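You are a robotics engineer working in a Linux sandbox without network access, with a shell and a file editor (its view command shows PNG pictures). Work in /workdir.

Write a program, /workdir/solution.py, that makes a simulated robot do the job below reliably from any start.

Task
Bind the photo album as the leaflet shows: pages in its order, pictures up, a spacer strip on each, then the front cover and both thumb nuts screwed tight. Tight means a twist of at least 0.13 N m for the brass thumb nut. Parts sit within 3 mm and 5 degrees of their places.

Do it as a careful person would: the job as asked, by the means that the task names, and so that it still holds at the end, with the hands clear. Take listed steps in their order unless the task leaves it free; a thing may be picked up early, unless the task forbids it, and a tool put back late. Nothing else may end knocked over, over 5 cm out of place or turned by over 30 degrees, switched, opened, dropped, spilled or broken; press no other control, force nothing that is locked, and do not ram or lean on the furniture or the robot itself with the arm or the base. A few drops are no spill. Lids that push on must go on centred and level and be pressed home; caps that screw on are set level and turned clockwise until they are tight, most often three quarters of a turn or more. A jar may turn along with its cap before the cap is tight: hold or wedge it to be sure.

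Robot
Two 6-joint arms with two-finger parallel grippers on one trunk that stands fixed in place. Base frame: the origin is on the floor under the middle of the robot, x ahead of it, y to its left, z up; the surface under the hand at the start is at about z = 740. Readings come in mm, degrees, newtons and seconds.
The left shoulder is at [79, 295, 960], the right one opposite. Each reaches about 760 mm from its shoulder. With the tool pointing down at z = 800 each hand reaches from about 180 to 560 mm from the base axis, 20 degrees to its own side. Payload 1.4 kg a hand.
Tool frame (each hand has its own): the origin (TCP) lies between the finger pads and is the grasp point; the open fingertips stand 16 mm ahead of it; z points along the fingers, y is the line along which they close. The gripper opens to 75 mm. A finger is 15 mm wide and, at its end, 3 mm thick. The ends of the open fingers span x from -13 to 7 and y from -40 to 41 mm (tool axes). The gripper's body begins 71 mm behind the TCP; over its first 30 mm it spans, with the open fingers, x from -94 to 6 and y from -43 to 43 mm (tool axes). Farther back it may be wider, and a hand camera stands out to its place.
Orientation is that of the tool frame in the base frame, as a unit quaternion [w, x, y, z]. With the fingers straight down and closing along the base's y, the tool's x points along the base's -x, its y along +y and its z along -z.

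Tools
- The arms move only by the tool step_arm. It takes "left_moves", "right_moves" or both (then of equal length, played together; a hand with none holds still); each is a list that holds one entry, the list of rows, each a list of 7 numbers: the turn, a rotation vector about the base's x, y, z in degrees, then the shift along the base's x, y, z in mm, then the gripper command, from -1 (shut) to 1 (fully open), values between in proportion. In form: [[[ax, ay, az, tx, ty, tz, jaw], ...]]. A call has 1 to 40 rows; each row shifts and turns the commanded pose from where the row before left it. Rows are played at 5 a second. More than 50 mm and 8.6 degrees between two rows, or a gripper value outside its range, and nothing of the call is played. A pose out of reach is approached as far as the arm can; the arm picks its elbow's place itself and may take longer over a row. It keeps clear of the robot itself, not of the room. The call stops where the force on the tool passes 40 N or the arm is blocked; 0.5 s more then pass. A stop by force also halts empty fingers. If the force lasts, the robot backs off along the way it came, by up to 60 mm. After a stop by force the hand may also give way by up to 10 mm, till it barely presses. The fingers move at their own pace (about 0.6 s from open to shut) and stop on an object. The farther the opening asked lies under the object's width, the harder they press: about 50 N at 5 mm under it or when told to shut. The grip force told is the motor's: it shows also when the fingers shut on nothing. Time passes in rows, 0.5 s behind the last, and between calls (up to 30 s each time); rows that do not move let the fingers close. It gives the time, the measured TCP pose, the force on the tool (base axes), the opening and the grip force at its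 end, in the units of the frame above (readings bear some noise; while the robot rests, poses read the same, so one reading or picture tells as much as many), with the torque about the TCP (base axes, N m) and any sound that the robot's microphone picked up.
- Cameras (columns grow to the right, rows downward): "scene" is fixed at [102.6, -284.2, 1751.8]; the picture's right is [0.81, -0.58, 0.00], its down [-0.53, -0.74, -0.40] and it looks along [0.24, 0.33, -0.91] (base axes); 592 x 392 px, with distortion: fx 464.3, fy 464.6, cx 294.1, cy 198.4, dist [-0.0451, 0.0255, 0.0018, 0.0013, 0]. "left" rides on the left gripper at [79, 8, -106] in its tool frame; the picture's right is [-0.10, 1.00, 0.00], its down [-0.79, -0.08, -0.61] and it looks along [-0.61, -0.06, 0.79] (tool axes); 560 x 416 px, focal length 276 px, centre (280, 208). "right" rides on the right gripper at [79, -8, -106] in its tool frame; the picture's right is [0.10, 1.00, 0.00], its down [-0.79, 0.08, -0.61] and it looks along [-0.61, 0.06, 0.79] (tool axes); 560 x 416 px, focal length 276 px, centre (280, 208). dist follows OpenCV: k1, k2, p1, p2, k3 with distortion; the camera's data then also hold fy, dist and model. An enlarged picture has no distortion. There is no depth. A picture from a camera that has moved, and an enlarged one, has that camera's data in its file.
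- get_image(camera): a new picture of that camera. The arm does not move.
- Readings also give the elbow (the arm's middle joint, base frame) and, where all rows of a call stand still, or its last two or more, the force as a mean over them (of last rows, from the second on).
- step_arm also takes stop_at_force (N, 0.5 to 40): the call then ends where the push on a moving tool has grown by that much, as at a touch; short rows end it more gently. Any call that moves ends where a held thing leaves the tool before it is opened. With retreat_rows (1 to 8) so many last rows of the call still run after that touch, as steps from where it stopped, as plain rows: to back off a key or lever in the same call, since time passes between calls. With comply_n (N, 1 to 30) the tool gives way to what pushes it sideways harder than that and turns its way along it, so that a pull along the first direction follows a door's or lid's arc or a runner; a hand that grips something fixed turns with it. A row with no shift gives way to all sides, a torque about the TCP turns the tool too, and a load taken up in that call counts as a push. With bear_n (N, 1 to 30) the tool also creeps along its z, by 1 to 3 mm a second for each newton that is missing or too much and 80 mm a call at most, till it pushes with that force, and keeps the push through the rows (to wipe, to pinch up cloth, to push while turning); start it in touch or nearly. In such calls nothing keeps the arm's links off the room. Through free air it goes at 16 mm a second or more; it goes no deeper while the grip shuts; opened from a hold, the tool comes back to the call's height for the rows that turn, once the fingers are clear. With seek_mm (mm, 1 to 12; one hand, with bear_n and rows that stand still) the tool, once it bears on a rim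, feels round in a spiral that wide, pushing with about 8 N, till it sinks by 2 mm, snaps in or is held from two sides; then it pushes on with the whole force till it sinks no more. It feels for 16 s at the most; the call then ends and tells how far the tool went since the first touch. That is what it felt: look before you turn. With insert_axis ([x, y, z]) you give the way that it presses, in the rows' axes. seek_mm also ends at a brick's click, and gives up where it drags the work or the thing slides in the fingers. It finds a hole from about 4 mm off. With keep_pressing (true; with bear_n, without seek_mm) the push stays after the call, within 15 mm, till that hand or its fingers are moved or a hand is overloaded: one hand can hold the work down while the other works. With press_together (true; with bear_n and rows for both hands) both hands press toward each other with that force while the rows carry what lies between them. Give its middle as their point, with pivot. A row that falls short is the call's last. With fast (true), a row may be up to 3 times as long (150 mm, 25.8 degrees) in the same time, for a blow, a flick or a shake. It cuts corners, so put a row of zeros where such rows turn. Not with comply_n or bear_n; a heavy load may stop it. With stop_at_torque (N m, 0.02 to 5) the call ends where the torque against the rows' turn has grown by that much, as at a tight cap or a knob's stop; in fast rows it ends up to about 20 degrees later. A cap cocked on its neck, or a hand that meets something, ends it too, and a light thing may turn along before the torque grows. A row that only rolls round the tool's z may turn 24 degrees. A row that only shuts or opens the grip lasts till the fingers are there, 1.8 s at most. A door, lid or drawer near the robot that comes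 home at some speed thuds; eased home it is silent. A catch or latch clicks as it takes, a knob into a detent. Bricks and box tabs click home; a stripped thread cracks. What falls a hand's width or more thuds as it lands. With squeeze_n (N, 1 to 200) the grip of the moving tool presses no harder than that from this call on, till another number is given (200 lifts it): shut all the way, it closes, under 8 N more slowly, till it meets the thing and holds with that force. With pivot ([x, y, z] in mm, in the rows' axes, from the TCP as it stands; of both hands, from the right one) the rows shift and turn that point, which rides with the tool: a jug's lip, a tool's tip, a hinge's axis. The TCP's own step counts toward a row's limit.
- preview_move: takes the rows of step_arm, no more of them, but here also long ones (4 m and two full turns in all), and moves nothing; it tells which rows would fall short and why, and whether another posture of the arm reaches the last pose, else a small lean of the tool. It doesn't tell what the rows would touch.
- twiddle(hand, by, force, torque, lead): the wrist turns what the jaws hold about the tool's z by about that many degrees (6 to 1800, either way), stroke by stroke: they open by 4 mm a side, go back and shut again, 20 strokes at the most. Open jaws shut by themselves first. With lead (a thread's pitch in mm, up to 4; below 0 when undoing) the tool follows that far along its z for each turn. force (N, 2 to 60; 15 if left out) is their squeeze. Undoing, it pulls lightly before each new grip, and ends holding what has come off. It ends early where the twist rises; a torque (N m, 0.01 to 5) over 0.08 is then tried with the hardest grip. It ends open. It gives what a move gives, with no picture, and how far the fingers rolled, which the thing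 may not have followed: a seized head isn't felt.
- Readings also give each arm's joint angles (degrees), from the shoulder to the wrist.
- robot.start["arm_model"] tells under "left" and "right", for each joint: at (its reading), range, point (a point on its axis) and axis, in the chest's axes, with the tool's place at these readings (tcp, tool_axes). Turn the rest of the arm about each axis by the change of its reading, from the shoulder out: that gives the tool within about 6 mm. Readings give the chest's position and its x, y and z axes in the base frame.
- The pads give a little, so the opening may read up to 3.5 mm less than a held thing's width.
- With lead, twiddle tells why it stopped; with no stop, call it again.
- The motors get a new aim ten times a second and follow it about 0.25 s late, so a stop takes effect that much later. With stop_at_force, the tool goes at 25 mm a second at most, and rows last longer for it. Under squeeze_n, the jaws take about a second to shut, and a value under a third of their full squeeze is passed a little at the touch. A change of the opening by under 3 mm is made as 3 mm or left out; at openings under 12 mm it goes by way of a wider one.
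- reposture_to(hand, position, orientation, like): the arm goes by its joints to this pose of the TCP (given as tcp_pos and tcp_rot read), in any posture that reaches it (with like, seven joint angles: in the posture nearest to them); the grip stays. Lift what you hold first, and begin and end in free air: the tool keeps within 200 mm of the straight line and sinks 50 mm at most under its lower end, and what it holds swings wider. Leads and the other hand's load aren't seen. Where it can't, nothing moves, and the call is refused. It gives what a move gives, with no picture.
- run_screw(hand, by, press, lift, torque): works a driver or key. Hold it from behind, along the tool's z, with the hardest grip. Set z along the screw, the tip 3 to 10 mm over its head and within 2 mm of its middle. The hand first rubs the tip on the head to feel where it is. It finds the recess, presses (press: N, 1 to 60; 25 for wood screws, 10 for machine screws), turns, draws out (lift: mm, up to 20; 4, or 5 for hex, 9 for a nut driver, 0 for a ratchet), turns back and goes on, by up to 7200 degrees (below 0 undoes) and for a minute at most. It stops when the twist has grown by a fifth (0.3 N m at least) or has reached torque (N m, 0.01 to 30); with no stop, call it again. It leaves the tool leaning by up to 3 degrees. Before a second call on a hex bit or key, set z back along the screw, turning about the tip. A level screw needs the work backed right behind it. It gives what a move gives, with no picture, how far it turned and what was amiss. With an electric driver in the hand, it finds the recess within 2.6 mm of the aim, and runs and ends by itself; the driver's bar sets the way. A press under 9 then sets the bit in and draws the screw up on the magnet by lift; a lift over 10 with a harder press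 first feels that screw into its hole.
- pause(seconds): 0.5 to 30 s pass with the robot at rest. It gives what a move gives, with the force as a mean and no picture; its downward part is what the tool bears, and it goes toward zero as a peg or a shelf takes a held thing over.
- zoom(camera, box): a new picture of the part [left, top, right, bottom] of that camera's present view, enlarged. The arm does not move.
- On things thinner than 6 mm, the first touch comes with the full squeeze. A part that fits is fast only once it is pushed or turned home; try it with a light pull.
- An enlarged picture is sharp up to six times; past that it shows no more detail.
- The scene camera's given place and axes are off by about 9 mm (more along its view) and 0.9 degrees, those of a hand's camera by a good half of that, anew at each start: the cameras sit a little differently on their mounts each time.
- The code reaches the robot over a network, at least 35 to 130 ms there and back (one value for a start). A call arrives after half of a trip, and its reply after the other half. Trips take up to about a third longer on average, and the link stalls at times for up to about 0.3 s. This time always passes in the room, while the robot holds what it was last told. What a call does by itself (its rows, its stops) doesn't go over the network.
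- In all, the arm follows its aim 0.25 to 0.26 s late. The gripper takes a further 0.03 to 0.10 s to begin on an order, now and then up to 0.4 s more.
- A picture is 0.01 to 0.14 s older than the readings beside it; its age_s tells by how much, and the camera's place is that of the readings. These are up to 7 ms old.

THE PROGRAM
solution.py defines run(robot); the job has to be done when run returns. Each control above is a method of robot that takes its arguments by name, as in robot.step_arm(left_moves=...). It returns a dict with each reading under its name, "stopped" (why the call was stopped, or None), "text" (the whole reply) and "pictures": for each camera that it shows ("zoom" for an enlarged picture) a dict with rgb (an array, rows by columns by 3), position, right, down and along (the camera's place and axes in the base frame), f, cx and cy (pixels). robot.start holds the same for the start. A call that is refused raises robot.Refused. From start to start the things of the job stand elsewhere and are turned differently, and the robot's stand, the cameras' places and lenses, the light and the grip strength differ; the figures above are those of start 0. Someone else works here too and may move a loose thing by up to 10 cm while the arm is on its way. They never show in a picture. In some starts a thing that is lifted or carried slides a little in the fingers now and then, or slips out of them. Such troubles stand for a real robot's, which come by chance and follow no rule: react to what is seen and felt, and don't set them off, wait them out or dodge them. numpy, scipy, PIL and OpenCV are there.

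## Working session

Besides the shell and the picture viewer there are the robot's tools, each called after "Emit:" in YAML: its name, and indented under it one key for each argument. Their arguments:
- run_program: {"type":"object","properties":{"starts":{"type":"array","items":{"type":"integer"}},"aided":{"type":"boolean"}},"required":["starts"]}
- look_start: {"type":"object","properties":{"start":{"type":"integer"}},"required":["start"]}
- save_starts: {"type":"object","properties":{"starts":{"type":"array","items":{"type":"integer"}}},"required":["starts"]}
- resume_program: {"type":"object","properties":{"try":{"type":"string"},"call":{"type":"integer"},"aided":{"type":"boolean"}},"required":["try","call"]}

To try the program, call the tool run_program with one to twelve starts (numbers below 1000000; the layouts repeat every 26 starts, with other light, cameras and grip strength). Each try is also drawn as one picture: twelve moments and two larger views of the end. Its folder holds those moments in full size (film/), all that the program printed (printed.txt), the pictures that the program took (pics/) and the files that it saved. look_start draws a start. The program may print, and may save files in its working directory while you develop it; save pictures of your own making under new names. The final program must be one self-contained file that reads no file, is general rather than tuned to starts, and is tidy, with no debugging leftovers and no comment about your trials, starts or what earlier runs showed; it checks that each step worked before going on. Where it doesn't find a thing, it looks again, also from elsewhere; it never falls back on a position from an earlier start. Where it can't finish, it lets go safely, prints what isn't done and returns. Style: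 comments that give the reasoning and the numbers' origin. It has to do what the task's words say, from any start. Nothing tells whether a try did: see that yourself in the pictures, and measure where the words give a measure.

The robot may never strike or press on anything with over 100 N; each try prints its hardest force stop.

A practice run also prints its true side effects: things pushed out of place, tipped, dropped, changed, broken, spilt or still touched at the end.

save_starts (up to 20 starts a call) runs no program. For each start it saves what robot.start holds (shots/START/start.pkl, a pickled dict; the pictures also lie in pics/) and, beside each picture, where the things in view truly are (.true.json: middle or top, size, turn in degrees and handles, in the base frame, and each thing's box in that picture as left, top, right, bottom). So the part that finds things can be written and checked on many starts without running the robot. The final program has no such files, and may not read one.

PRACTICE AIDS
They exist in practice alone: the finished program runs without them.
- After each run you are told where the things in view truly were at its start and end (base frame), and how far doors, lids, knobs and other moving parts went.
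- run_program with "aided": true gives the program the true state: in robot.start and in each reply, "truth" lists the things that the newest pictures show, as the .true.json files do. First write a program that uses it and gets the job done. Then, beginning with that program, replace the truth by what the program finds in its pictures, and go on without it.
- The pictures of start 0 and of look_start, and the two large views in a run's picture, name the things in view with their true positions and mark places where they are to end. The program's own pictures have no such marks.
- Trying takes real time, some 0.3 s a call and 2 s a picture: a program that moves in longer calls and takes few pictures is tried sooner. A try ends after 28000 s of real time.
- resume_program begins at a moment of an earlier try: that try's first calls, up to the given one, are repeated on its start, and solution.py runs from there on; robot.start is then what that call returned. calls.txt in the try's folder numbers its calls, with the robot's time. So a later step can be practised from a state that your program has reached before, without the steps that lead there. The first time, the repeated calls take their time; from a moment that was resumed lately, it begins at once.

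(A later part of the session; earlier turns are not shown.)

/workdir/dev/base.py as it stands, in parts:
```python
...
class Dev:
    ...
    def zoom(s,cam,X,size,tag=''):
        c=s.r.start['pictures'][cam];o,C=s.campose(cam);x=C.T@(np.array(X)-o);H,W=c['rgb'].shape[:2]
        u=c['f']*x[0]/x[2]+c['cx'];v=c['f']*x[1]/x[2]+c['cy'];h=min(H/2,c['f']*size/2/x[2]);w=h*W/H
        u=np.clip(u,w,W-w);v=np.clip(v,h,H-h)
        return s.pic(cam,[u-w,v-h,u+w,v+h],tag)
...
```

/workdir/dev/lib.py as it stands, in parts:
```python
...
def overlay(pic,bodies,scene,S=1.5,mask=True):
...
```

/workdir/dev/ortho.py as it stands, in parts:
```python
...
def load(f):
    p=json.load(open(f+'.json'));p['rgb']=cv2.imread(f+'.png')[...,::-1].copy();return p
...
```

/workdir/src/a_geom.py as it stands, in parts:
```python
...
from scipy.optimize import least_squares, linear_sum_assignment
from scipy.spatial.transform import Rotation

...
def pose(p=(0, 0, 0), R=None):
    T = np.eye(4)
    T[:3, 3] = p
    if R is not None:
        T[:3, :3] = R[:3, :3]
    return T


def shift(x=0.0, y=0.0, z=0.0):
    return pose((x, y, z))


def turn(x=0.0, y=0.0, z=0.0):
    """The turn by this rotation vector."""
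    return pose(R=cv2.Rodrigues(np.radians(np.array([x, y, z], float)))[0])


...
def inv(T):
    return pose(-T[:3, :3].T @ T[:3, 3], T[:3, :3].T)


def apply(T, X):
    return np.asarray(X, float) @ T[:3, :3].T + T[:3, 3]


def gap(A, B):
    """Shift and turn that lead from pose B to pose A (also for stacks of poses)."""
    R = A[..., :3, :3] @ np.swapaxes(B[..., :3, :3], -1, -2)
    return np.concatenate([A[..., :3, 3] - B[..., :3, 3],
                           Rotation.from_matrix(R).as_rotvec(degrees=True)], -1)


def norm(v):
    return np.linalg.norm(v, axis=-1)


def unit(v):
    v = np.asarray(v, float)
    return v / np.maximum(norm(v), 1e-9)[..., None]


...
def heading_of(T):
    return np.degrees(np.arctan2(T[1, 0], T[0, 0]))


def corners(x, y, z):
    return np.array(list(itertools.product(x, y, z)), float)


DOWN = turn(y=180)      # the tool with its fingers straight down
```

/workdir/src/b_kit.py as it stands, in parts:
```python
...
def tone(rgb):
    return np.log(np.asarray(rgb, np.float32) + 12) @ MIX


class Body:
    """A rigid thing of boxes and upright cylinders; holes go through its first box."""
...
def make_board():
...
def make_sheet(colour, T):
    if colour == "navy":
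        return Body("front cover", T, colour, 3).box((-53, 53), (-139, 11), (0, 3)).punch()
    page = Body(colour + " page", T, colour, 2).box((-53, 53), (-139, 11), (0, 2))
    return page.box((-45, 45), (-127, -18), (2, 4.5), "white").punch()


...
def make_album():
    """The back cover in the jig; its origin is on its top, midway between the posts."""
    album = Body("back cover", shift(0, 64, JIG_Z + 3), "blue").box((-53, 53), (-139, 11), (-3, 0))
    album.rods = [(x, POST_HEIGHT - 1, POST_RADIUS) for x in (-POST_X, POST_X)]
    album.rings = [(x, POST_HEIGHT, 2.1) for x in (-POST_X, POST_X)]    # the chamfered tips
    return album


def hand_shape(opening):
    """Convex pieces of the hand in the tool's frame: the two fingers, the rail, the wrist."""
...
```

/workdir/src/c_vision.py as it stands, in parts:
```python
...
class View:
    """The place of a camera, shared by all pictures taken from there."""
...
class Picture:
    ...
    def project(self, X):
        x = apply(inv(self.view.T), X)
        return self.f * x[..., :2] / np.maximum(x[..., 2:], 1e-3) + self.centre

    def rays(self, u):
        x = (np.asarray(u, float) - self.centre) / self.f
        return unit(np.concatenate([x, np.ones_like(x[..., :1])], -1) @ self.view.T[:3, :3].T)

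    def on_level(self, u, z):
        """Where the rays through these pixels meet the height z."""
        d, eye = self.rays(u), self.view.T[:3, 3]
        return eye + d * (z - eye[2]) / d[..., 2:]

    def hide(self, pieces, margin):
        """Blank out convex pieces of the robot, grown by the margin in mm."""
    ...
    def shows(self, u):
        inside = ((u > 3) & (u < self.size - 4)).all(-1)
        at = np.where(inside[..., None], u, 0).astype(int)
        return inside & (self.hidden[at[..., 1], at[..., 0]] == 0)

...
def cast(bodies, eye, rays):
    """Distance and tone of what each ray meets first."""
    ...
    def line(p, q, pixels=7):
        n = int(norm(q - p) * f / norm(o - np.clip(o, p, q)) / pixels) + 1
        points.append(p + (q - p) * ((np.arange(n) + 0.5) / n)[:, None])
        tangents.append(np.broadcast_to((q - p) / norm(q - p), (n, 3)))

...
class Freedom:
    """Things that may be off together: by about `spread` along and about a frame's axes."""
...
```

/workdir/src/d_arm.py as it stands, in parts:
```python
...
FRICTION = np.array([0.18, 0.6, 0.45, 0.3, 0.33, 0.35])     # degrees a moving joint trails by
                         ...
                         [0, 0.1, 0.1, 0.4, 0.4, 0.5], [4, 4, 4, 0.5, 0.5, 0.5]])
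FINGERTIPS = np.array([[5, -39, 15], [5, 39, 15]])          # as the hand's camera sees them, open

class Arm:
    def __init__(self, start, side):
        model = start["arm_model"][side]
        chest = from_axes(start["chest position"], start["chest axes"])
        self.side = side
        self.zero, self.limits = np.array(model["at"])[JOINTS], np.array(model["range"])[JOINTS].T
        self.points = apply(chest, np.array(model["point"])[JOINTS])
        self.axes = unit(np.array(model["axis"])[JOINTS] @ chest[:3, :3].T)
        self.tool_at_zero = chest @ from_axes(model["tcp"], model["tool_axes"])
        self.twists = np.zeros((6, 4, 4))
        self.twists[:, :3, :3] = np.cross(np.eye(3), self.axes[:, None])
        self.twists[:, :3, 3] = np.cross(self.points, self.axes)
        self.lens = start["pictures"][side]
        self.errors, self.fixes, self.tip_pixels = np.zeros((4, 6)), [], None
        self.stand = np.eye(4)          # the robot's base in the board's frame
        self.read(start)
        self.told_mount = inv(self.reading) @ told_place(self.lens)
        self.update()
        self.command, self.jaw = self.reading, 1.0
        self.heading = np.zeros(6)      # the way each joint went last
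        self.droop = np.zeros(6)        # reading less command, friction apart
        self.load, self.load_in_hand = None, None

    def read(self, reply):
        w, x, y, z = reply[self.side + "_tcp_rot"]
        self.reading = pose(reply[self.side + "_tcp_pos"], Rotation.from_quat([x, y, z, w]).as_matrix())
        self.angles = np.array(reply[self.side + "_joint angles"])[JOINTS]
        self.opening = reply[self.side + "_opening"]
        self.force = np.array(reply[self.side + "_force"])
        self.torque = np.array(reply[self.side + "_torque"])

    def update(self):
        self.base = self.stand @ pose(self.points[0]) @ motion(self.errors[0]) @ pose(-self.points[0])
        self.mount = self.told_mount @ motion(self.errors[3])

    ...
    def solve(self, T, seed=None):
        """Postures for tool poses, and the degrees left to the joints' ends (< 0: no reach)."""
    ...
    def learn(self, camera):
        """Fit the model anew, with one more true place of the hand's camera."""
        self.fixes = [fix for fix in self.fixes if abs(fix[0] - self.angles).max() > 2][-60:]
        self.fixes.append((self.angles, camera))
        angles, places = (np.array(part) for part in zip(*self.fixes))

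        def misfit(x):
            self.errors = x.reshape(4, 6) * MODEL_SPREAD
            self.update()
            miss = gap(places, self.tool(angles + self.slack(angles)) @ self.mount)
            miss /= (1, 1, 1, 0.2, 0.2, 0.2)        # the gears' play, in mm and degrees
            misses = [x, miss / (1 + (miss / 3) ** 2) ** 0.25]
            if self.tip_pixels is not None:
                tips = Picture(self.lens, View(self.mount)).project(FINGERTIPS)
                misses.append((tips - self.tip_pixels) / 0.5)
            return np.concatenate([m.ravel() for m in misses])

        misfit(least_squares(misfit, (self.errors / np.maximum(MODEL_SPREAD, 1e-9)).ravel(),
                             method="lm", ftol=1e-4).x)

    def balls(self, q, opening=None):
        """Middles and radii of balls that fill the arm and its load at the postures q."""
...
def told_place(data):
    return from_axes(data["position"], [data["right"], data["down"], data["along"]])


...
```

```bash
cd /workdir/src && python3 - <<'E'
s=open('d_arm.py').read()
s=s.replace("np.array([[5, -39, 15], [5, 39, 15]])          #","np.array([[5.9, -39, 14.4], [5.9, 39, 14.4]])  #")
s=s.replace("""        self.command, self.jaw = self.reading, 1.0
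""","""        self.command, self.jaw = self.reading, 75.0     # as last commanded
        self.aim = self.posture         # the posture that this command is meant to give
""")
s=s.replace("""                             method="lm", ftol=1e-4).x)
""","""                             method="lm", ftol=1e-4).x)
        self.aim = self.posture
""")
s=s.replace("""            miss /= (1, 1, 1, 0.2, 0.2, 0.2)        # the gears' play, in mm and degrees
            misses = [x, miss / (1 + (miss / 3) ** 2) ** 0.25]
            if self.tip_pixels is not None:
                tips = Picture(self.lens, View(self.mount)).project(FINGERTIPS)
                misses.append((tips - self.tip_pixels) / 0.5)
            return np.concatenate([m.ravel() for m in misses])
""","""            miss = (miss / (1, 1, 1, 0.2, 0.2, 0.2)).ravel()    # the gears' play, mm and degrees
            if self.tip_pixels is not None:
                tips = Picture(self.lens, View(self.mount)).project(FINGERTIPS)
                miss = np.r_[miss, (tips - self.tip_pixels).ravel() / 0.7]
            return np.r_[x, miss / (1 + (miss / 3) ** 2) ** 0.25]   # wild ones count for less
""")
s=s.replace("""        self.stand = np.eye(4) ""","""        self.light = 0.0                # sum of its camera's pictures with open fingers
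        self.stand = np.eye(4) """)
open('d_arm.py','w').write(s)
E
cat > e_find.py <<'E'


# ---------------------------------------------------------------- finding things without a guess

def find_fingertips(arm):
    """Pixels of the open fingertips: over several views only the fingers stay dark."""
    tips = []
    for u, v in Picture(arm.lens, View(arm.told_mount)).project(FINGERTIPS).astype(int):
        patch = cv2.resize(arm.light[v - 35:v + 45, u - 45:u + 45], None, fx=4, fy=4,
                           interpolation=cv2.INTER_CUBIC)
        dark = patch < 0.55 * np.percentile(patch, 2) + 0.45 * np.median(patch)
        finger = blobs(dark, 1)[0]
        end = finger[finger[:, 1] < finger[:, 1].min() + 14]
        tips.append((end.mean(0) - 1.5) / 4 + (u - 45, v - 35))
    return np.array(tips)


def blobs(mask, least):
    """The pixels (column, row) of a mask's connected patches, largest first."""
    _, labels, stats, _ = cv2.connectedComponentsWithStats(mask.astype(np.uint8))
    areas = stats[:, cv2.CC_STAT_AREA]
    return [np.argwhere(labels == k)[:, ::-1] for k in np.argsort(-areas) if k and areas[k] >= least]


def rectangle(X):
    """Middle, short side, long side and the long side's heading of the rectangle round X."""
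    middle, (a, b), angle = cv2.minAreaRect(X[:, :2].astype(np.float32))
    return np.array(middle), min(a, b), max(a, b), angle + 90 * (b > a)


def guess_boards(picture):
    """Poses that the board may have, going by blue patches of the back cover's size."""
    hue = tone(cv2.GaussianBlur(picture.rgb, (0, 0), 1))[..., 2]
    for limit in (-0.9, -0.5):
        for blob in blobs(hue < limit, 400):
            middle, short, long, heading = rectangle(picture.on_level(blob, JIG_Z + 3))
            if abs(short - 106) < 14 and abs(long - 150) < 16:
                yield from (shift(*middle) @ turn(z=heading + way) for way in (-90, 90))
E
cat > f_rig.py <<'E'


# ---------------------------------------------------------------- looking and moving

LEVERS = np.array([8, 8, 6, 4, 3, 2])       # about how many mm a degree of each joint moves the hand

# Where the hands have no business: the table, the leaflet behind the board, what stands
# on the table beside it, and (in the robot's frame) its trunk and the room far to the sides.
KEEP_OUT = (Body("surroundings", np.eye(4)).box((-900, 900), (-900, 900), (0, TABLE_Z))
            .box((190, 900), (-900, 900), (0, 900)).box((250, 900), (-900, 900), (0, 1500))
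            .box((-900, 900), (-900, -450), (0, 840)).box((-900, 900), (360, 900), (0, 800)))


class Trouble(Exception):
    """A step cannot go on as planned."""


class Path:
    """Rows for one arm, built from postures."""

    def __init__(self, arm):
        self.arm, self.rows = arm, []
        self.aim, self.heading, self.command, self.jaw = arm.aim, arm.heading, arm.command, arm.jaw

    def row(self, command):
        step = gap(command, self.command)
        parts = int(max(norm(step[:3]) / 49, norm(step[3:]) / 8.5)) + 1     # a row's limits
        self.rows += [[*map(float, np.roll(step, 3) / parts), self.jaw / 37.5 - 1]] * parts
        self.command = command

    def to(self, q, pace=35, heading=None):
        """Go by the joints, `pace` mm a row, each joint commanded ahead by its friction."""
        change = q - self.aim
        if heading is None:
            heading = np.where(abs(change) > 0.1, np.sign(change), self.heading)
        count = int(max(norm(change * LEVERS) / pace, norm(change) / 7.5)) + 1
        for command in self.arm.order(np.linspace(self.aim, q, count + 1)[1:], heading):
            self.row(command)
        self.aim, self.heading = q, heading
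        return self

    def along(self, way, pace=10, heading=None):
        """Shift the tool along a straight line."""
        start = self.arm.tool(self.aim)
        for part in np.linspace(0, 1, int(norm(way) / 12) + 2)[1:]:
            self.to(self.arm.solve(pose(part * np.asarray(way)) @ start, self.aim)[0], pace, heading)
        return self

    def run_up(self, q, way):
        """Come to q with every joint already moving as it will to go on by `way`.

        Friction and the gears' play then lie on the same side each time, so the hand lands
        within half a millimetre of its last landing and goes on without a sideways jump.
        """
        change = q - self.arm.solve(pose(-np.asarray(way)) @ self.arm.tool(q), q)[0]
        heading = np.where(change > -0.15, 1, -1)
        back = q - heading * np.maximum(abs(change), 0.5 + 2 * FRICTION)
        return self.to(back, 15).rest(1).to(q, 7, heading).rest(1)

    def grip(self, opening):
        self.jaw = float(opening)
        return self.rest(1)

    def rest(self, rows):
        for _ in range(rows):
            self.row(self.command)
        return self


class Rig:
    """The robot with what it knows of the table."""

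    def __init__(self, robot):
        self.robot = robot
        self.left, self.right = self.arms = [Arm(robot.start, side) for side in ("left", "right")]
        self.overhead = View(told_place(robot.start["pictures"]["scene"]))
        self.board, self.album = make_board(), make_album()
        self.scene = [self.board, self.album]
        self.trunk = Body("trunk", np.eye(4)).box((-300, 110), (-190, 190), (0, 1600))
        self.trunk.box((-300, 900), (620, 900), (0, 1600)).box((-300, 900), (-900, -700), (0, 1600))

    def other(self, arm):
        return self.left if arm is self.right else self.right

    def in_view(self):
        """All that can hide something; a thing in a hand is put where that hand has it."""
        loads = [arm.load for arm in self.arms if arm.load is not None]
        return self.scene + loads

    # -------- pictures

    def shoot(self, arm, view, points=None, margin=3):
        """A picture from an arm's camera (None: the scene's), enlarged round the points."""
        camera = arm.side if arm else "scene"
        whole = Picture(self.robot.start["pictures"][camera], view)
        middle, half = whole.size / 2, whole.size / 2
        if points is not None:
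            u = np.clip(whole.project(points), 0, whole.size)
            half = half * np.clip((np.ptp(u, axis=0) / whole.size).max(), 1 / 6, 1)
            middle = np.clip((u.min(0) + u.max(0)) / 2, half, whole.size - half)
        if arm and points is None:
            data = self.robot.get_image(camera=camera)["pictures"][camera]
        else:                   # enlarged pictures, even of the whole view, have no distortion
            box = [float(edge) for edge in (*(middle - half), *(middle + half))]
            data = self.robot.zoom(camera=camera, box=box)["pictures"]["zoom"]
        picture = Picture(data, view)
        for each in self.arms:
            tool = view.T @ inv(arm.mount) if each is arm else each.tool()
            picture.hide([apply(tool, X) for X in hand_shape(each.opening)],
                         1 if each is arm and arm.tip_pixels is not None else margin)
            if each is not arm:
                cube = corners(*[(-0.7, 0.7)] * 3)
                picture.hide([c + r * cube for c, r in zip(*each.balls(each.posture)) if r > 20], 0)
        return picture

    def fix(self, arm):
        """Find a hand's true place from a wide picture of the board, and return the picture."""
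        spreads = [(8, 8, 8, 3, 3, 3)]
        if len(arm.fixes) > 2:
            spreads.insert(0, (3, 3, 3, 0.7, 0.7, 0.7))
        expected = arm.tool() @ arm.mount
        picture = self.shoot(arm, View(expected), margin=6)
        if arm.opening > 74.5:
            arm.light = arm.light + picture.rgb.max(-1).astype(np.float32)
            if len(arm.fixes) > 2:
                arm.tip_pixels = find_fingertips(arm)
        for spread in spreads:
            picture.view.T = expected
            if fit([picture], [self.board, self.album], [Freedom(picture.view, spread)], self.in_view())[0] > 0.6:
                arm.learn(picture.view.T)
                return picture
        picture.view.T = expected
        return picture

    # -------- room to move

    def room(self, arm, q, ignore=(), opening=None, others=None):
        """The least distance from the arm at the postures q to anything else."""
        middles, radii = arm.balls(np.atleast_2d(q), opening)
        X, r = middles.reshape(-1, 3), np.tile(radii, len(middles))
        least = np.full(len(X), 60.0)
        for body in [KEEP_OUT, self.trunk] + [b for b in self.scene if b not in ignore]:
            spans, Y = np.array(body.spans()), apply(inv(body.T), X)
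            near = np.flatnonzero(norm(Y - np.clip(Y, spans.min((0, 1)), spans.max((0, 1)))) - r < least)
            Y = Y[near, None]
            least[near] = np.minimum(least[near], norm(Y - np.clip(Y, spans[:, 0], spans[:, 1])).min(1) - r[near])
        other = self.other(arm)
        for posture in [other.posture] if others is None else others:
            Y, s = other.balls(posture)
            least = np.minimum(least, (cdist(X, Y) - s).min(1) - r)
        return least.reshape(len(middles), -1).min(1)

    def route(self, arm, goal, margin):
        """Postures that lead to the goal: straight if that is free, else by one or two more."""
        ends = np.array([arm.aim, goal])
        tight = self.room(arm, ends)

        def length(a, b):
            return norm((a - b) * LEVERS)

        def free(a, b):
            q = np.linspace(a, b, int(length(a, b) / 15) + 2)
            # Close to its ends a way need not have more room than they have.
            needed = np.minimum(margin, (tight - 1 + 0.05 * length(q[:, None], ends)).min(1))
            return all((self.room(arm, q[k::3]) >= needed[k::3]).all() for k in range(min(3, len(q))))

        if free(*ends):
            return [goal]
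        rng = np.random.default_rng(0)
        for _ in range(4):
            seeds = ends[0] + np.clip(rng.uniform(-0.3, 1.3, (150, 1)), 0, 1) * (ends[1] - ends[0])
            tools = arm.tool(seeds)
            for T in tools:
                T[:3, :3] = (turn(*rng.normal(0, 14, 3)) @ T)[:3, :3]
                T[:3, 3] += rng.uniform((-110, -50, 0), (20, 50, 200))
            q, reach = arm.solve(tools, seeds)
            q = q[reach > 1]
            q = q[self.room(arm, q) > margin + 5]
            q = q[np.argsort(length(q[:, None], ends).sum(1))[:50]]
            first, last = ([via for via in q if free(end, via)] for end in ends)
            pairs = sorted(itertools.product(first, last),
                           key=lambda p: length(ends[0], p[0]) + length(*p) + length(p[1], goal))
            for a, b in pairs[:100]:
                if free(a, b):
                    return [a, b, goal]
        raise Trouble(f"no free way for the {arm.side} arm")

    def viewpoint(self, arm, points, direction, distance, others=None, margin=25):
        """A posture whose camera has the points in clear view from about that direction."""
        rng, count, target = np.random.default_rng(0), 1500, points.mean(0)
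        lens = Picture(arm.lens, View(np.eye(4)))
        back = unit(unit(direction) + rng.normal(0, 0.3, (count, 3)) * rng.uniform(0, 1, (count, 1)))
        far = distance * rng.uniform(1, 1.4, count)
        # The fingers fill the picture from row 160 down, so the target goes above them.
        ahead = lens.rays(rng.uniform((130, 55), (430, 125), (count, 2)))

        def triad(a, b):
            b = unit(np.cross(a, b))
            return np.stack([a, b, np.cross(a, b)], -1)

        cameras = np.tile(np.eye(4), (count, 1, 1))
        cameras[:, :3, :3] = triad(-back, rng.normal(size=(count, 3))) @ np.swapaxes(triad(ahead, (1, 0, 0)), 1, 2)
        cameras[:, :3, 3] = target + far[:, None] * back
        x = (points - cameras[:, None, :3, 3]) @ cameras[:, :3, :3]
        u = lens.f * x[..., :2] / x[..., 2:] + lens.centre
        unseen = ((u < 12) | (u > (548, 160))).any(-1)
        other = self.other(arm)
        middles, radii = other.balls(other.posture if others is None else others[0])
        sight = unit(cameras[:, None, :3, 3] - points)
        for middle, r in zip(middles[radii > 6], radii[radii > 6]):
            depth = np.maximum(0, (sight * (middle - points)).sum(-1))
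            unseen |= norm(middle - points) ** 2 - depth ** 2 < r * r
        q, reach = arm.solve(cameras @ inv(arm.mount))
        cost = (3 * unseen.mean(1) + 2 * norm(back - unit(direction)) + far / distance
                + norm((q - arm.aim) * LEVERS) / 2000)
        order = [k for k in np.argsort(cost) if reach[k] > 3]
        for batch in np.array_split(order, len(order) // 40 + 1) if order else ():
            roomy = self.room(arm, q[batch], opening=75, others=others and others + [other.posture]) > margin
            if roomy.any():
                return q[batch[roomy.argmax()]]
        raise Trouble(f"no place for the {arm.side} camera to look from")

    # -------- moves

    def play(self, path, **options):
        """Play a path's rows. Returns why the robot stopped short, or None."""
        arm = path.arm
        for first in range(0, len(path.rows), 40):
            rows = path.rows[first:first + 40]
            reply = self.robot.step_arm(**{arm.side + "_moves": [rows]}, **options)
            self.take(reply)
            if reply["stopped"]:
                arm.command, arm.aim = arm.reading, arm.posture
                return reply["stopped"]
        arm.command, arm.aim, arm.heading, arm.jaw = path.command, path.aim, path.heading, path.jaw
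        return None

    def take(self, reply):
        for arm in self.arms:
            arm.read(reply)
            if arm.load is not None:
                arm.load.T = arm.tool() @ arm.load_in_hand

    def do(self, path, **options):
        stopped = self.play(path, **options)
        if stopped:
            raise Trouble(f"the {path.arm.side} arm stopped: {stopped}")

    def travel(self, arm, goal, margin=15, way=None):
        """Go to a posture through free air; with `way`, end in a run-up for going on so."""
        path = Path(arm)
        before = goal if way is None else arm.solve(pose(-np.asarray(way)) @ arm.tool(goal), goal)[0]
        for q in self.route(arm, before, margin):
            path.to(q, 35 if arm.load else 50)
        self.do(path.rest(2) if way is None else path.run_up(goal, way))
        if way is not None:
            lag = np.clip(arm.posture - goal, -1, 1)
            arm.droop, arm.aim = arm.droop + lag, goal + lag

    def look(self, arm, points, direction, distance, others=None, margin=25):
        """Take an empty hand to where it sees the points, and return its wide picture."""
        self.travel(arm, self.viewpoint(arm, points, direction, distance, others, margin), margin - 8)
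        if arm.jaw < 75:
            self.do(Path(arm).grip(75))
        return self.fix(arm)
E
sed -i 's/^from scipy.spatial.transform import Rotation/from scipy.spatial.distance import cdist\nfrom scipy.spatial.transform import Rotation/' a_geom.py
cd ../dev && cat > t.py <<'E'
from lib import *
import json
class Fake:
    def __init__(s,st):s.start=st
def rig_for(s):
    st=pickle.load(open(f'/workdir/shots/{s}/start.pkl','rb'));r=Rig(Fake(st))
    t=[x for x in json.load(open(f'/workdir/shots/{s}/pics/000_scene.true.json'))['things'] if 'front' in x['name']][0]['centre'];A=np.array([t[0]+105,t[1]+335,0])
    for a in r.arms:a.stand=pose(-A);a.update()
    r.trunk.T=pose(-A);r.A=A
    r.sheets={c:make_sheet(c,shift(x,y,762)@turn(x=-90-2.6*(c!='navy'))@shift(z=-1)) for (x,y),c in zip(SLOTS,('orange','pink','green','yellow','purple','navy'))}
    r.scene+=list(r.sheets.values());return r
if __name__=='__main__':
  for s in(0,3,1,19,8,5,21):
    r=rig_for(s);a=r.right;print(r.A)
    for c in('pink','yellow','green','orange','purple','navy'):
        p=r.sheets[c];r.scene.remove(p);best=[]
        for th,x in itertools.product((0,10,20,25,30,40,50,60),(-40,-25,-10,5,20)):
            G=shift(x,-124,2.2)@turn(x=90)@turn(y=-th)@DOWN
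            q,m=a.solve(np.array([p.T@G,shift(z=50)@p.T@G]));rm=r.room(a,q,opening=30).min()
            if m.min()<3 or rm<6:continue
            al=np.arange(6,36,2.);q,m=a.solve(np.array([shift(0,64,816)@turn(x=-k)@G for k in al]));ok=(m>4)&(r.room(a,q,opening=5)>8)
            if ok.any():best.append((float(al[ok.argmax()]),th,x))
        print(' ',c,sorted(best)[:7])
E
time python3 t.py
```

```text
[435.  45.   0.]
  pink [(28.0, 10, -25), (30.0, 0, -40), (30.0, 0, -25), (30.0, 10, -40), (30.0, 10, -10), (30.0, 10, 5), (30.0, 10, 20)]
  yellow [(26.0, 10, -40), (28.0, 10, -25), (28.0, 20, -10), (28.0, 25, 5), (30.0, 0, -40), (30.0, 0, -25), (30.0, 0, -10)]
  green [(24.0, 20, -40), (24.0, 25, -40), (24.0, 25, -25), (24.0, 30, -40), (24.0, 30, -25), (26.0, 10, -40), (26.0, 20, -25)]
  orange [(18.0, 0, -40), (18.0, 10, 20), (20.0, 10, -25), (20.0, 10, -10), (20.0, 10, 5), (20.0, 20, 20), (20.0, 50, -40)]
  purple [(6.0, 0, -40), (6.0, 0, -25), (6.0, 0, -10), (6.0, 0, 5), (6.0, 0, 20), (6.0, 10, -40), (6.0, 10, -25)]
  navy [(6.0, 0, -40), (6.0, 0, -25), (6.0, 0, -10), (6.0, 0, 5), (6.0, 0, 20), (6.0, 10, -40), (6.0, 10, -25)]
[435.  95.   0.]
  pink [(30.0, 0, -40), (30.0, 10, -40), (30.0, 10, -25), (30.0, 10, -10), (30.0, 10, 5), (30.0, 10, 20), (30.0, 20, -40)]
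  yellow [(30.0, 0, -10), (30.0, 0, 5), (30.0, 0, 20), (30.0, 10, 20)]
  green [(24.0, 20, -40), (24.0, 25, -40), (24.0, 25, -25), (24.0, 30, -40), (24.0, 30, -25), (26.0, 10, -40), (26.0, 20, -25)]
  orange [(20.0, 10, -10), (20.0, 10, 5), (22.0, 10, -40), (22.0, 10, -25), (22.0, 20, -40), (22.0, 20, -25), (22.0, 20, -10)]
  purple [(6.0, 0, -40), (6.0, 0, -25), (6.0, 0, -10), (6.0, 0, 5), (6.0, 0, 20), (6.0, 10, -40), (6.0, 10, -25)]
  navy [(6.0, 0, -40), (6.0, 0, -25), (6.0, 0, -10), (6.0, 0, 5), (6.0, 0, 20), (6.0, 10, -40), (6.0, 10, -25)]
[485.  -5.   0.]
  pink [(28.0, 10, -40), (28.0, 10, -25), (30.0, 10, -10), (30.0, 10, 5), (30.0, 20, -40), (30.0, 20, -25), (30.0, 20, -10)]
  yellow [(16.0, 50, -25), (18.0, 50, -40), (18.0, 60, 5), (20.0, 40, -40), (20.0, 60, -25), (20.0, 60, -10), (22.0, 50, -10)]
  green [(24.0, 20, -40), (24.0, 25, -40), (24.0, 25, -25), (24.0, 30, -40), (24.0, 30, -25), (26.0, 10, -40), (26.0, 20, -25)]
  orange [(16.0, 50, -25), (16.0, 60, 20), (18.0, 10, -25), (18.0, 10, -10), (18.0, 50, -40), (18.0, 60, 5), (20.0, 20, -10)]
  purple [(6.0, 0, -40), (6.0, 0, -25), (6.0, 0, -10), (6.0, 0, 5), (6.0, 0, 20), (6.0, 10, -40), (6.0, 10, -25)]
  navy [(6.0, 0, -40), (6.0, 0, -25), (6.0, 0, -10), (6.0, 0, 5), (6.0, 0, 20), (6.0, 10, -40), (6.0, 10, -25)]
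[485. 145.   0.]
  pink [(30.0, 10, -40), (30.0, 20, -40), (30.0, 20, -25), (30.0, 20, -10), (30.0, 20, 5), (30.0, 25, -40), (30.0, 25, -25)]
  yellow [(30.0, 0, -25), (30.0, 0, -10), (30.0, 0, 5), (30.0, 10, 5), (30.0, 10, 20)]
  green [(24.0, 20, -40), (24.0, 25, -40), (24.0, 25, -25), (24.0, 30, -40), (24.0, 30, -25), (26.0, 10, -40), (26.0, 20, -25)]
  orange [(22.0, 20, -25), (22.0, 25, -40), (22.0, 25, -25), (22.0, 25, -10), (24.0, 20, -40), (24.0, 30, -40), (24.0, 30, -25)]
  purple [(8.0, 0, -40), (8.0, 0, -25), (8.0, 0, -10), (8.0, 0, 5), (8.0, 0, 20), (10.0, 10, -40), (10.0, 10, -25)]
  navy [(6.0, 0, -40), (6.0, 0, -25), (6.0, 0, -10), (6.0, 0, 5), (6.0, 0, 20), (6.0, 10, -40), (6.0, 10, -25)]
[535. -55.   0.]
  pink [(28.0, 10, -40), (28.0, 20, 5), (30.0, 20, -40), (30.0, 20, -25), (30.0, 20, -10), (30.0, 25, -40), (30.0, 25, -25)]
  yellow [(12.0, 50, -25), (14.0, 50, -40), (14.0, 60, -10), (16.0, 60, -25), (18.0, 40, -40), (18.0, 60, -40), (18.0, 60, 5)]
  green [(24.0, 20, -40), (24.0, 25, -40), (24.0, 25, -25), (24.0, 30, -40), (24.0, 30, -25), (26.0, 20, -25), (26.0, 25, -10)]
  orange [(10.0, 50, -10), (10.0, 60, 20), (12.0, 50, -25), (12.0, 60, 5), (14.0, 50, -40), (14.0, 50, 5), (14.0, 60, -10)]
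  purple [(6.0, 10, -40), (6.0, 10, -25), (6.0, 10, -10), (6.0, 10, 5), (6.0, 10, 20), (6.0, 20, -40), (6.0, 20, -25)]
  navy [(6.0, 10, -40), (6.0, 10, -25), (6.0, 10, -10), (6.0, 10, 5), (6.0, 10, 20), (6.0, 20, -40), (6.0, 20, -25)]
[535.  -5.   0.]
  pink [(30.0, 20, -40), (30.0, 20, -25), (30.0, 20, -10), (30.0, 25, -40), (30.0, 25, -25), (30.0, 25, -10), (30.0, 25, 5)]
  yellow [(10.0, 50, -25), (12.0, 50, -40), (12.0, 60, -10), (14.0, 60, -25), (16.0, 60, -40), (18.0, 60, 5), (20.0, 40, -40)]
  green [(24.0, 20, -40), (24.0, 25, -40), (24.0, 25, -25), (24.0, 30, -40), (24.0, 30, -25), (26.0, 10, -40), (26.0, 20, -25)]
  orange [(10.0, 50, -25), (10.0, 60, 5), (12.0, 50, -40), (12.0, 60, -10), (12.0, 60, 20), (14.0, 60, -25), (16.0, 60, -40)]
  purple [(6.0, 0, -40), (6.0, 0, -25), (6.0, 10, -40), (6.0, 10, -25), (6.0, 10, -10), (6.0, 10, 5), (6.0, 10, 20)]
  navy [(6.0, 0, -40), (6.0, 0, -25), (6.0, 10, -40), (6.0, 10, -25), (6.0, 10, -10), (6.0, 10, 5), (6.0, 10, 20)]
[535.  95.   0.]
  pink [(30.0, 20, -40), (30.0, 20, -25), (30.0, 25, -40), (30.0, 25, -25), (30.0, 25, -10), (30.0, 25, 5), (30.0, 30, 20)]
  yellow [(24.0, 20, -40), (24.0, 25, -25), (24.0, 40, 5), (26.0, 10, -40), (26.0, 20, -25), (26.0, 25, -10), (26.0, 30, -10)]
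  green [(24.0, 20, -40), (24.0, 25, -40), (24.0, 25, -25), (24.0, 30, -40), (24.0, 30, -25), (26.0, 20, -25), (26.0, 25, -10)]
  orange [(8.0, 60, -25), (10.0, 60, -40), (12.0, 60, -10), (20.0, 50, -40), (20.0, 60, 5), (22.0, 25, -40), (22.0, 25, -25)]
  purple [(6.0, 0, -40), (6.0, 0, -25), (6.0, 0, -10), (6.0, 0, 5), (6.0, 0, 20), (6.0, 10, -40), (6.0, 10, -25)]
  navy [(6.0, 0, -40), (6.0, 0, -25), (6.0, 0, -10), (6.0, 0, 5), (6.0, 0, 20), (6.0, 10, -40), (6.0, 10, -25)]
real	0m8.135s
user	0m8.159s
sys	0m0.080s
```

```bash
cd /workdir/src && python3 - <<'E'
s=open('f_rig.py').read()
a=s.index("        spreads = [(8, 8, 8, 3, 3, 3)]");b=s.index("    # -------- room to move")
s=s[:a]+'''        expected = arm.tool() @ arm.mount
        picture = self.shoot(arm, View(expected), margin=6)
        known = len(arm.fixes) > 2
        if arm.opening > 74.5:
            arm.light = arm.light + picture.rgb.max(-1).astype(np.float32)
            arm.tip_pixels = find_fingertips(arm) if known else None
        near, far = (3, 3, 3, 0.7, 0.7, 0.7), (8, 8, 8, 3, 3, 3)
        guesses = [(expected, near)] if known else [
            (inv(board) @ expected, far) for board in guess_boards(picture) if abs(heading_of(board)) < 15]
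        for picture.view.T, spread in guesses + [(expected, far)]:
            if fit([picture], [self.board, self.album], [Freedom(picture.view, spread)], self.in_view())[0] > 0.6:
                arm.learn(picture.view.T)
                return picture
        picture.view.T = expected
        return picture

'''+s[b:]
open('f_rig.py','w').write(s)
E
cat > g_survey.py <<'E'


# ---------------------------------------------------------------- taking stock

JIG = corners((-60, 60), (-80, 80), [JIG_Z])
RACKS = corners((-150, 90), (-335, -195), [850])
TRAY = corners((-165, 70), (70, 270), [RAIL_Z])


class Survey(Rig):
    def find_board(self):
        """Find the board with the scene camera; if need be, move the hands out of its sight."""
        told = self.overhead.T
        for aside in (None, (250, 500, 1000), (200, 380, 1100)):
            for arm, side in zip(self.arms, (1, -1)) if aside else ():
                self.do(Path(arm).to(arm.solve(pose(np.multiply(aside, (1, side, 1)), DOWN))[0]).rest(2))
            picture = self.shoot(None, View(told), margin=10)
            for board in list(guess_boards(picture)):
                picture.view.T = inv(board) @ told
                freedoms = [Freedom(picture.view, (5, 5, 8, 1, 1, 2), self.album.T)]
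                if fit([picture], self.scene, freedoms, self.scene)[0] > 0.55:
                    self.overhead.T = picture.view.T
                    board = told @ inv(picture.view.T) @ shift(z=JIG_Z)
                    self.trunk.T = inv(shift(*board[:2, 3]) @ turn(z=heading_of(board)))
                    for arm in self.arms:
                        arm.stand = self.trunk.T
                        arm.update()
                    return
        raise Trouble("the board with the back cover is not to be seen")

    def take_stock(self):
        self.find_board()
        self.sheets = [make_sheet("pink", shift(x, y, 762) @ turn(x=-91.5) @ shift(z=-1)) for x, y in SLOTS]
        self.scene += self.sheets
        # Views from unlike sides, the first ones from far off while the arms are still unknown.
        tours = ((self.left, [(JIG, (-0.5, 0.4, 1)), (TRAY, (-0.6, 0, 1)), (JIG, (0, 0.8, 1)),
                              (TRAY, (-0.2, -0.3, 1)), (JIG, (-1, 0.2, 0.8)), (TRAY, (-0.2, 0.3, 1))]),
                 (self.right, [(JIG, (-0.4, -0.5, 1)), (JIG, (-1, -0.3, 0.9)), (JIG, (0.2, -0.6, 1)),
                               (RACKS, (-0.3, 0.5, 1)), (RACKS, (-0.6, 0, 1)), (RACKS, (-0.2, -0.5, 1))]))
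        pictures = []
        for arm, tour in tours:
            for points, direction in tour:
                pictures.append(self.look(arm, points, direction, 300, margin=35 if len(arm.fixes) > 2 else 55))
        self.name_sheets(pictures)

    def tone_at(self, pictures, points):
        """The typical tone that the pictures have at these points where nothing hides them."""
        found = []
        for picture in pictures:
            eye, u = picture.view.T[:3, 3], picture.project(points)
            depth = cast(self.in_view(), eye, unit(points - eye))[0]
            columns, rows = u[picture.shows(u) & (depth > norm(points - eye) - 0.5)].round().astype(int).T
            found.append(tone(picture.rgb[rows, columns]))
        found = np.vstack(found)
        return np.median(found, 0) if len(found) > 5 else None

    def name_sheets(self, pictures):
        """Tell the sheets in the racks apart by the colour of their backs."""
        back = corners(range(-40, 41, 10), range(-130, -60, 10), [0])
        seen = np.array([self.tone_at(pictures, apply(sheet.T, back)) for sheet in self.sheets])
        names = PAGE_COLOURS + ("navy",)
        unlike = cdist(seen[:, 1:], tone([COLOURS[name] for name in names])[:, 1:])
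        print(seen, unlike)
        self.scene = [body for body in self.scene if body not in self.sheets]
        self.sheets = {names[k]: make_sheet(names[k], self.sheets[slot].T)
                       for slot, k in zip(*linear_sum_assignment(unlike))}
        self.scene += self.sheets.values()
        for sheet in self.sheets.values():
            T0 = sheet.T
            print(sheet.name, fit(pictures[:-4:-1], [sheet], [Freedom(sheet, (2, 0.3, 0.3, 2, 0.5, 0.2))], self.scene), gap(sheet.T, T0))
E
cd ../dev && cat > harness.py <<'E'
import lib,os
from lib import *
class Count:
    def __init__(s,r,n=0):s.r=r;s.n=n;s.start=r.start;s.Refused=r.Refused;s.last=None
    def __getattr__(s,k):
        f=getattr(s.r,k)
        def g(**kw):
            s.n+=1;s.last=f(**kw);return s.last
        return g
S=dict(job=None,quiet=False,k=0)
_fit=lib.fit
def fit(pictures,bodies,freedoms,scene,*a,**kw):
    T0=[f.things[0].T for f in freedoms];r=_fit(pictures,bodies,freedoms,scene,*a,**kw);n=S['job'].robot.n;S['k']+=1
    os.makedirs('o',exist_ok=True)
    for i,p in enumerate(pictures[:2]):cv2.imwrite(f'o/{n:04d}_{S["k"]}{"ab"[i]}.jpg',overlay(p,bodies,scene)[...,::-1])
    with open('fits.txt','a') as o:print(n,S['k'],[b.name for b in bodies],r,*[gap(f.things[0].T,t) for f,t in zip(freedoms,T0)],file=o)
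    return r
lib.fit=fit
def begin(robot,cls):
    S['job']=j=cls(Count(robot));return j
def snap(j,name,**extra):
    r=j.robot;j.robot=None;pickle.dump((j.__dict__,r.start,r.n,extra),open(f'{name}.pkl','wb'));j.robot=r;print('SNAP',name,r.n)
def load(robot,cls,path):
    d,st,n,extra=pickle.load(open('/workdir/runs/'+path+'.pkl','rb'));c=Count(robot,n);c.start=st;j=cls(c);j.__dict__.update(d);j.robot=c;S['job']=j;return j,extra
def truth(j,word):
    return [(t['name'][:6],t.get('centre'),t.get('yaw'),t.get('tilt'),t.get('foot_top_z')) for t in j.robot.get_image(camera='scene')['truth'] if word in t['name']]
def keep(p,name):cv2.imwrite(f'{name}.png',p.rgb[...,::-1])
E
cat > ../solution.py <<'E'
import sys; sys.path.insert(0,'/workdir/dev')
from harness import *
def run(robot):
    j=begin(robot,Survey);j.take_stock()
    for a in j.arms:print(len(a.fixes),a.errors.ravel())
    snap(j,'stock')
E
```

```text
(no output)
```

Emit:
run_program:
  starts: [4]
  aided: true

```text
start 4: the program crashed; ended at 31 s after 15 calls; force stops 0; side effects: none; picture: runs/011_start4/film.png
truly, at the start (base frame, mm): pink album page middle [530.0, -216.0, 826.0], turned 90.0 degrees; brown spacer strip middle [505.0, 300.0, 760.0], turned -90.0 degrees; yellow album page middle [380.0, -146.0, 826.0], turned 90.0 degrees; brown spacer strip middle [505.0, 240.0, 760.0], turned -90.0 degrees; green album page middle [530.0, -286.0, 826.0], turned 90.0 degrees; brown spacer strip middle [505.0, 180.0, 760.0], turned -90.0 degrees; orange album page middle [530.0, -146.0, 826.0], turned 90.0 degrees; brown spacer strip middle [370.0, 305.0, 760.0], turned -90.0 degrees; purple album page middle [380.0, -216.0, 826.0], turned 90.0 degrees; brown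 spacer strip middle [370.0, 250.0, 760.0], turned -90.0 degrees; album front cover middle [380.0, -290.0, 826.0], turned -48.0 degrees; brass thumb nut middle [355.0, 185.0, 752.0], turned 90.0 degrees; brass thumb nut middle [373.0, 125.0, 752.0], turned 110.0 degrees; album back cover middle [485.0, 45.0, 802.0], turned -90.0 degrees; bookbinding project board middle [455.0, 0.0, 762.0], turned -90.0 degrees; keepsake box middle [465.0, -735.0, 755.0], turned -90.0 degrees
truly, at the end (base frame, mm): pink album page middle [530.0, -216.0, 826.0], turned 90.0 degrees; brown spacer strip middle [505.0, 300.0, 760.0], turned -90.0 degrees; yellow album page middle [380.0, -146.0, 826.0], turned 90.0 degrees; brown spacer strip middle [505.0, 240.0, 760.0], turned -90.0 degrees; green album page middle [530.0, -286.0, 826.0], turned 90.0 degrees; brown spacer strip middle [505.0, 180.0, 760.0], turned -90.0 degrees; orange album page middle [530.0, -146.0, 826.0], turned 90.0 degrees; brown spacer strip middle [370.0, 305.0, 760.0], turned -90.0 degrees; purple album page middle [380.0, -216.0, 826.0], turned 90.0 degrees; brown spacer strip middle [370.0, 250.0, 760.0], turned -90.0 degrees; album front cover middle [380.0, -290.0, 826.0], turned -48.0 degrees; brass thumb nut middle [355.0, 185.0, 752.0], turned 90.0 degrees; brass thumb nut middle [373.0, 125.0, 752.0], turned 110.0 degrees; album back cover middle [485.0, 45.0, 802.0], turned -90.0 degrees; bookbinding project board middle [455.0, 0.0, 762.0], turned -90.0 degrees; photo album leaflet middle [799.0, 33.0, 873.0], turned -89.0 degrees
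Traceback (most recent call last):
  File "solution.py", line 4, in run
    j=begin(robot,Survey);j.take_stock()
                          ~~~~~~~~~~~~^^
  File "/workdir/src/g_survey.py", line 43, in take_stock
    pictures.append(self.look(arm, points, direction, 300, margin=35 if len(arm.fixes) > 2 else 55))
                    ~~~~~~~~~^^^^^^^^^^^^^^^^^^^^^^^^^^^^^^^^^^^^^^^^^^^^^^^^^^^^^^^^^^^^^^^^^^^^^^
  File "/workdir/src/f_rig.py", line 261, in look
    self.travel(arm, self.viewpoint(arm, points, direction, distance, others, margin), margin - 8)
                     ~~~~~~~~~~~~~~^^^^^^^^^^^^^^^^^^^^^^^^^^^^^^^^^^^^^^^^^^^^^^^^^^
  File "/workdir/src/f_rig.py", line 220, in viewpoint
    raise Trouble(f"no place for the {arm.side} camera to look from")
lib.Trouble: no place for the right camera to look from
```

```bash
cd /workdir/dev && cat runs 2>/dev/null; cat ../runs/011_start4/fits.txt | cut -c1-120; sed -i 's/box((-300, 110), (-190, 190), (0, 1600))/box((-300, 100), (-150, 150), (0, 1600))/' ../src/f_rig.py && cat > dry.py <<'E'
import lib,json,sys
from lib import *
LAY=(0,3,1,4,15,19,8,5,2,21)
class Fake:
    Refused=ValueError
    def __init__(s,st):
        s.start=st;s.a={h:Arm(st,h) for h in('left','right')};s.last=dict(st);s.last['stopped']=None;s.t=0;s.n=0
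    def step_arm(s,**kw):
        s.n+=1
        for h,a in s.a.items():
            for r in kw.get(h+'_moves',[[]])[0]:
                assert norm(r[:3])<=8.6 and norm(r[3:6])<=50 and abs(r[6])<=1
                a.command=pose(a.command[:3,3]+r[3:6],turn(*r[:3])@a.command);q,m=a.solve(a.command,a.angles);s.t+=.2
                if norm(gap(a.tool(q),a.command)[:3])>3:print('  short',h,q)
                a.angles=q;a.opening=37.5*(r[6]+1)
            x,y,z,w=Rotation.from_matrix(a.command[:3,:3]).as_quat()
            s.last.update({h+'_tcp_pos':a.command[:3,3],h+'_tcp_rot':[w,x,y,z],h+'_joint angles':np.insert(a.angles,2,0),h+'_opening':max(a.opening,20.5 if h=='left' else 2.5)})
        return s.last
    def get_image(s,camera):return s.start
    def zoom(s,camera,box):return dict(pictures=dict(zoom=s.start['pictures'][camera]))
def make(s,cls):
    st=pickle.load(open(f'/workdir/shots/{s}/start.pkl','rb'));r=cls(Fake(st))
    th=json.load(open(f'/workdir/shots/{s}/pics/000_scene.true.json'))['things']
    t=[x for x in th if 'front' in x['name']][0]['centre'];A=np.array([t[0]+105,t[1]+335,0])
    for a in r.arms:a.stand=pose(-A);a.update()
    r.trunk.T=pose(-A);r.A=A;r.overhead.T=pose(-A)@r.overhead.T;r.find_board=lambda:None
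    def fix(arm):arm.fixes.append(0);arm.aim=arm.posture;return Picture(arm.lens,View(arm.tool()@arm.mount))
    r.fix=fix
    def name(p):
        r.scene=[b for b in r.scene if b not in r.sheets]
        r.sheets={c:make_sheet(c,b.T) for b,c in zip(r.sheets,('orange','pink','green','yellow','purple','navy'))};r.scene+=r.sheets.values()
    r.name_sheets=name
    return r
lib.fit=lambda p,b,*a,**k:np.ones(len(b))
if __name__=='__main__':
    for s in LAY:
        j=make(s,Survey);t=time.time()
        try:j.take_stock()
        except Trouble as e:print(e)
        print(s,j.A,round(j.robot.t),round(time.time()-t,1))
E
python3 dry.py
```

```text
1 1 ['board', 'back cover'] [0.81 0.8 ] [-8.64  3.77 15.05 -0.25 -0.22  0.06]
3 2 ['board', 'back cover'] [0.89 0.96] [ 0.41  7.   17.67 -1.28 -2.22  1.27]
5 3 ['board', 'back cover'] [0.83 0.89] [-0.07 -5.87 -1.3   0.08  0.15  0.36]
7 4 ['board', 'back cover'] [0.91 0.97] [0.7  3.03 2.92 0.06 0.23 0.09]
9 5 ['board', 'back cover'] [0.76 0.88] [-0.6  -0.59 -1.38  0.06 -0.04 -0.12]
11 6 ['board', 'back cover'] [0.91 0.94] [-1.62 -1.26  0.49  0.29 -0.17  0.02]
13 7 ['board', 'back cover'] [0.83 0.93] [-0.12 -1.26 -0.9  -0.38  0.15 -0.53]
15 8 ['board', 'back cover'] [0.87 0.96] [-37.59  -7.26  12.29  -0.25  -5.55   0.01]
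0 [435.  45.   0.] 34 2.3
3 [435.  95.   0.] 34 2.3
1 [485.  -5.   0.] 36 1.9
4 [485.  45.   0.] 34 1.8
15 [485.  95.   0.] 40 2.3
19 [485. 145.   0.] 36 1.7
8 [535. -55.   0.] 42 2.1
5 [535.  -5.   0.] 36 2.1
2 [535.  45.   0.] 35 2.1
21 [535.  95.   0.] 39 1.7
```

```bash
cd /workdir/src && python3 - <<'E'
s=open('f_rig.py').read()
a=s.index("    def along(self");b=s.index("    def run_up")
s=s[:a]+'''    def line(self, T, pace=15, heading=None):
        """Take the tool to the pose T along a straight line."""
        start = self.arm.tool(self.aim)
        way = gap(T, start)
        for part in np.linspace(0, 1, int(norm(way) / 12) + 2)[1:]:
            step = pose(start[:3, 3] + part * way[:3], turn(*part * way[3:]) @ start)
            self.to(self.arm.solve(step, self.aim)[0], pace, heading)
        return self

    def along(self, way, pace=15, heading=None):
        return self.line(pose(way) @ self.arm.tool(self.aim), pace, heading)

'''+s[b:]
open('f_rig.py','w').write(s)
E
cat > h_job.py <<'E'


# ---------------------------------------------------------------- stacking

SPINE = corners((-66, 66), (25, 90), (780, 835))        # the space round the posts
DESCENT = (0, 0, -12)


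class Stacker(Survey):
    def reach(self, arm, T, seed=None):
        q, spare = arm.solve(T, seed)
        if spare < 0:
            raise Trouble(f"a place is out of the {arm.side} arm's reach")
        return q

    def take_sheet(self, sheet):
        arm = self.right
        grip = shift(-20, -122, 2) @ turn(x=90) @ turn(y=-22) @ DOWN
        self.travel(arm, self.reach(arm, shift(z=52) @ sheet.T @ grip), way=DESCENT)
        wide = self.fix(arm)
        fit([wide], [sheet], [Freedom(sheet, (2, 0.3, 0.3, 2, 0.5, 0.2))], self.in_view())
        error = arm.tool() @ arm.mount @ inv(wide.view.T)
        self.do(Path(arm).grip(35).line(error @ sheet.T @ grip))
        self.do(Path(arm).grip(0).rest(4), squeeze_n=30)
        print("opening", arm.opening)
        self.scene.remove(sheet)
        arm.load, arm.load_in_hand = sheet, inv(arm.tool()) @ error @ sheet.T
        self.do(Path(arm).along(-45 * sheet.T[:3, 1]))
        print("opening", arm.opening)

    def see_load(self, arm, view, spread):
        picture = self.shoot(self.other(arm), view, SPINE + (0, 0, 5))
        part = arm.load
        share = fit([picture], [part, self.board, self.album],
                    [Freedom(part, spread), Freedom(view, (0.2, 0.2, 0.2, 0.05, 0.05, 0.05))], self.in_view())
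        arm.load_in_hand = inv(arm.tool(arm.aim)) @ part.T
        return share[0]

    def align(self, arm, view, target, tolerance):
        for _ in range(6):
            self.do(Path(arm).run_up(self.reach(arm, target @ inv(arm.load_in_hand), arm.aim), DESCENT))
            share = self.see_load(arm, view, (2, 2, 2, 0.5, 0.5, 0.5))
            print("  miss", gap(arm.load.T, target), round(share, 2))
            if norm(gap(arm.load.T, target)[:2]) < tolerance:
                break

    def bring_sheet(self, slope):
        arm, eye = self.right, self.left
        hook = self.album.T @ shift(z=POST_HEIGHT) @ turn(x=-slope)
        work = [self.reach(arm, shift(z=z) @ hook @ inv(arm.load_in_hand)) for z in (0, 16)]
        wide = self.look(eye, SPINE, (0, 0.6, 1), 200, work)
        close = self.shoot(eye, wide.view, SPINE)
        fit([close, wide], [self.board, self.album], [Freedom(wide.view, (1, 1, 1, 0.3, 0.3, 0.3)),
            Freedom(self.album, (0.4, 0.4, 0, 0, 0, 0.2))], self.in_view(), coarse=False)
        hook = self.album.T @ shift(z=POST_HEIGHT) @ turn(x=-slope)
        self.travel(arm, work[1], way=DESCENT)
        T0 = arm.load.T
        print("first", self.see_load(arm, wide.view, (4, 4, 4, 2, 2, 2)), gap(arm.load.T, T0))
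        self.align(arm, wide.view, shift(z=6) @ hook, 0.4)
        return wide.view, hook
E
cat > ../solution.py <<'E'
import sys; sys.path.insert(0,'/workdir/dev')
from harness import *
def run(robot):
    j=begin(robot,Stacker);j.take_stock()
    for a in j.arms:print(len(a.fixes),a.errors.ravel())
    snap(j,'stock')
    j.take_sheet(j.sheets['pink']);snap(j,'held')
    view,hook=j.bring_sheet(30);snap(j,'hover',view=view,hook=hook)
    a=j.right
    for k in range(5):
        j.do(Path(a).along((0,0,-3),5,a.heading).rest(1));j.see_load(a,view,(2,2,2,1,.5,.5));print(gap(a.load.T,hook),a.force)
    for o in(12,25,45,75):
        j.do(Path(a).grip(o).rest(2));keep(j.shoot(j.left,view,JIG*[1.3,1.3,1.02]),f'r{o}');print(truth(j,'pink'))
E
cd ../dev; cat > t.py <<'E'
from dry import *
for s in LAY:
    j=make(s,Stacker);t=time.time()
    try:j.take_stock();j.take_sheet(j.sheets['pink']);j.bring_sheet(30)
    except Trouble as e:print('TROUBLE',e)
    print('>',s,j.A,round(j.robot.t),round(time.time()-t,1))
E
python3 t.py | grep -E '^>|TROU|short|Error'
```

```text
> 0 [435.  45.   0.] 52 2.8
> 3 [435.  95.   0.] 52 2.7
> 1 [485.  -5.   0.] 55 2.7
> 4 [485.  45.   0.] 53 2.3
> 15 [485.  95.   0.] 56 2.7
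> 19 [485. 145.   0.] 60 2.3
> 8 [535. -55.   0.] 69 2.7
> 5 [535.  -5.   0.] 63 2.7
> 2 [535.  45.   0.] 61 2.8
> 21 [535.  95.   0.] 65 2.4
```

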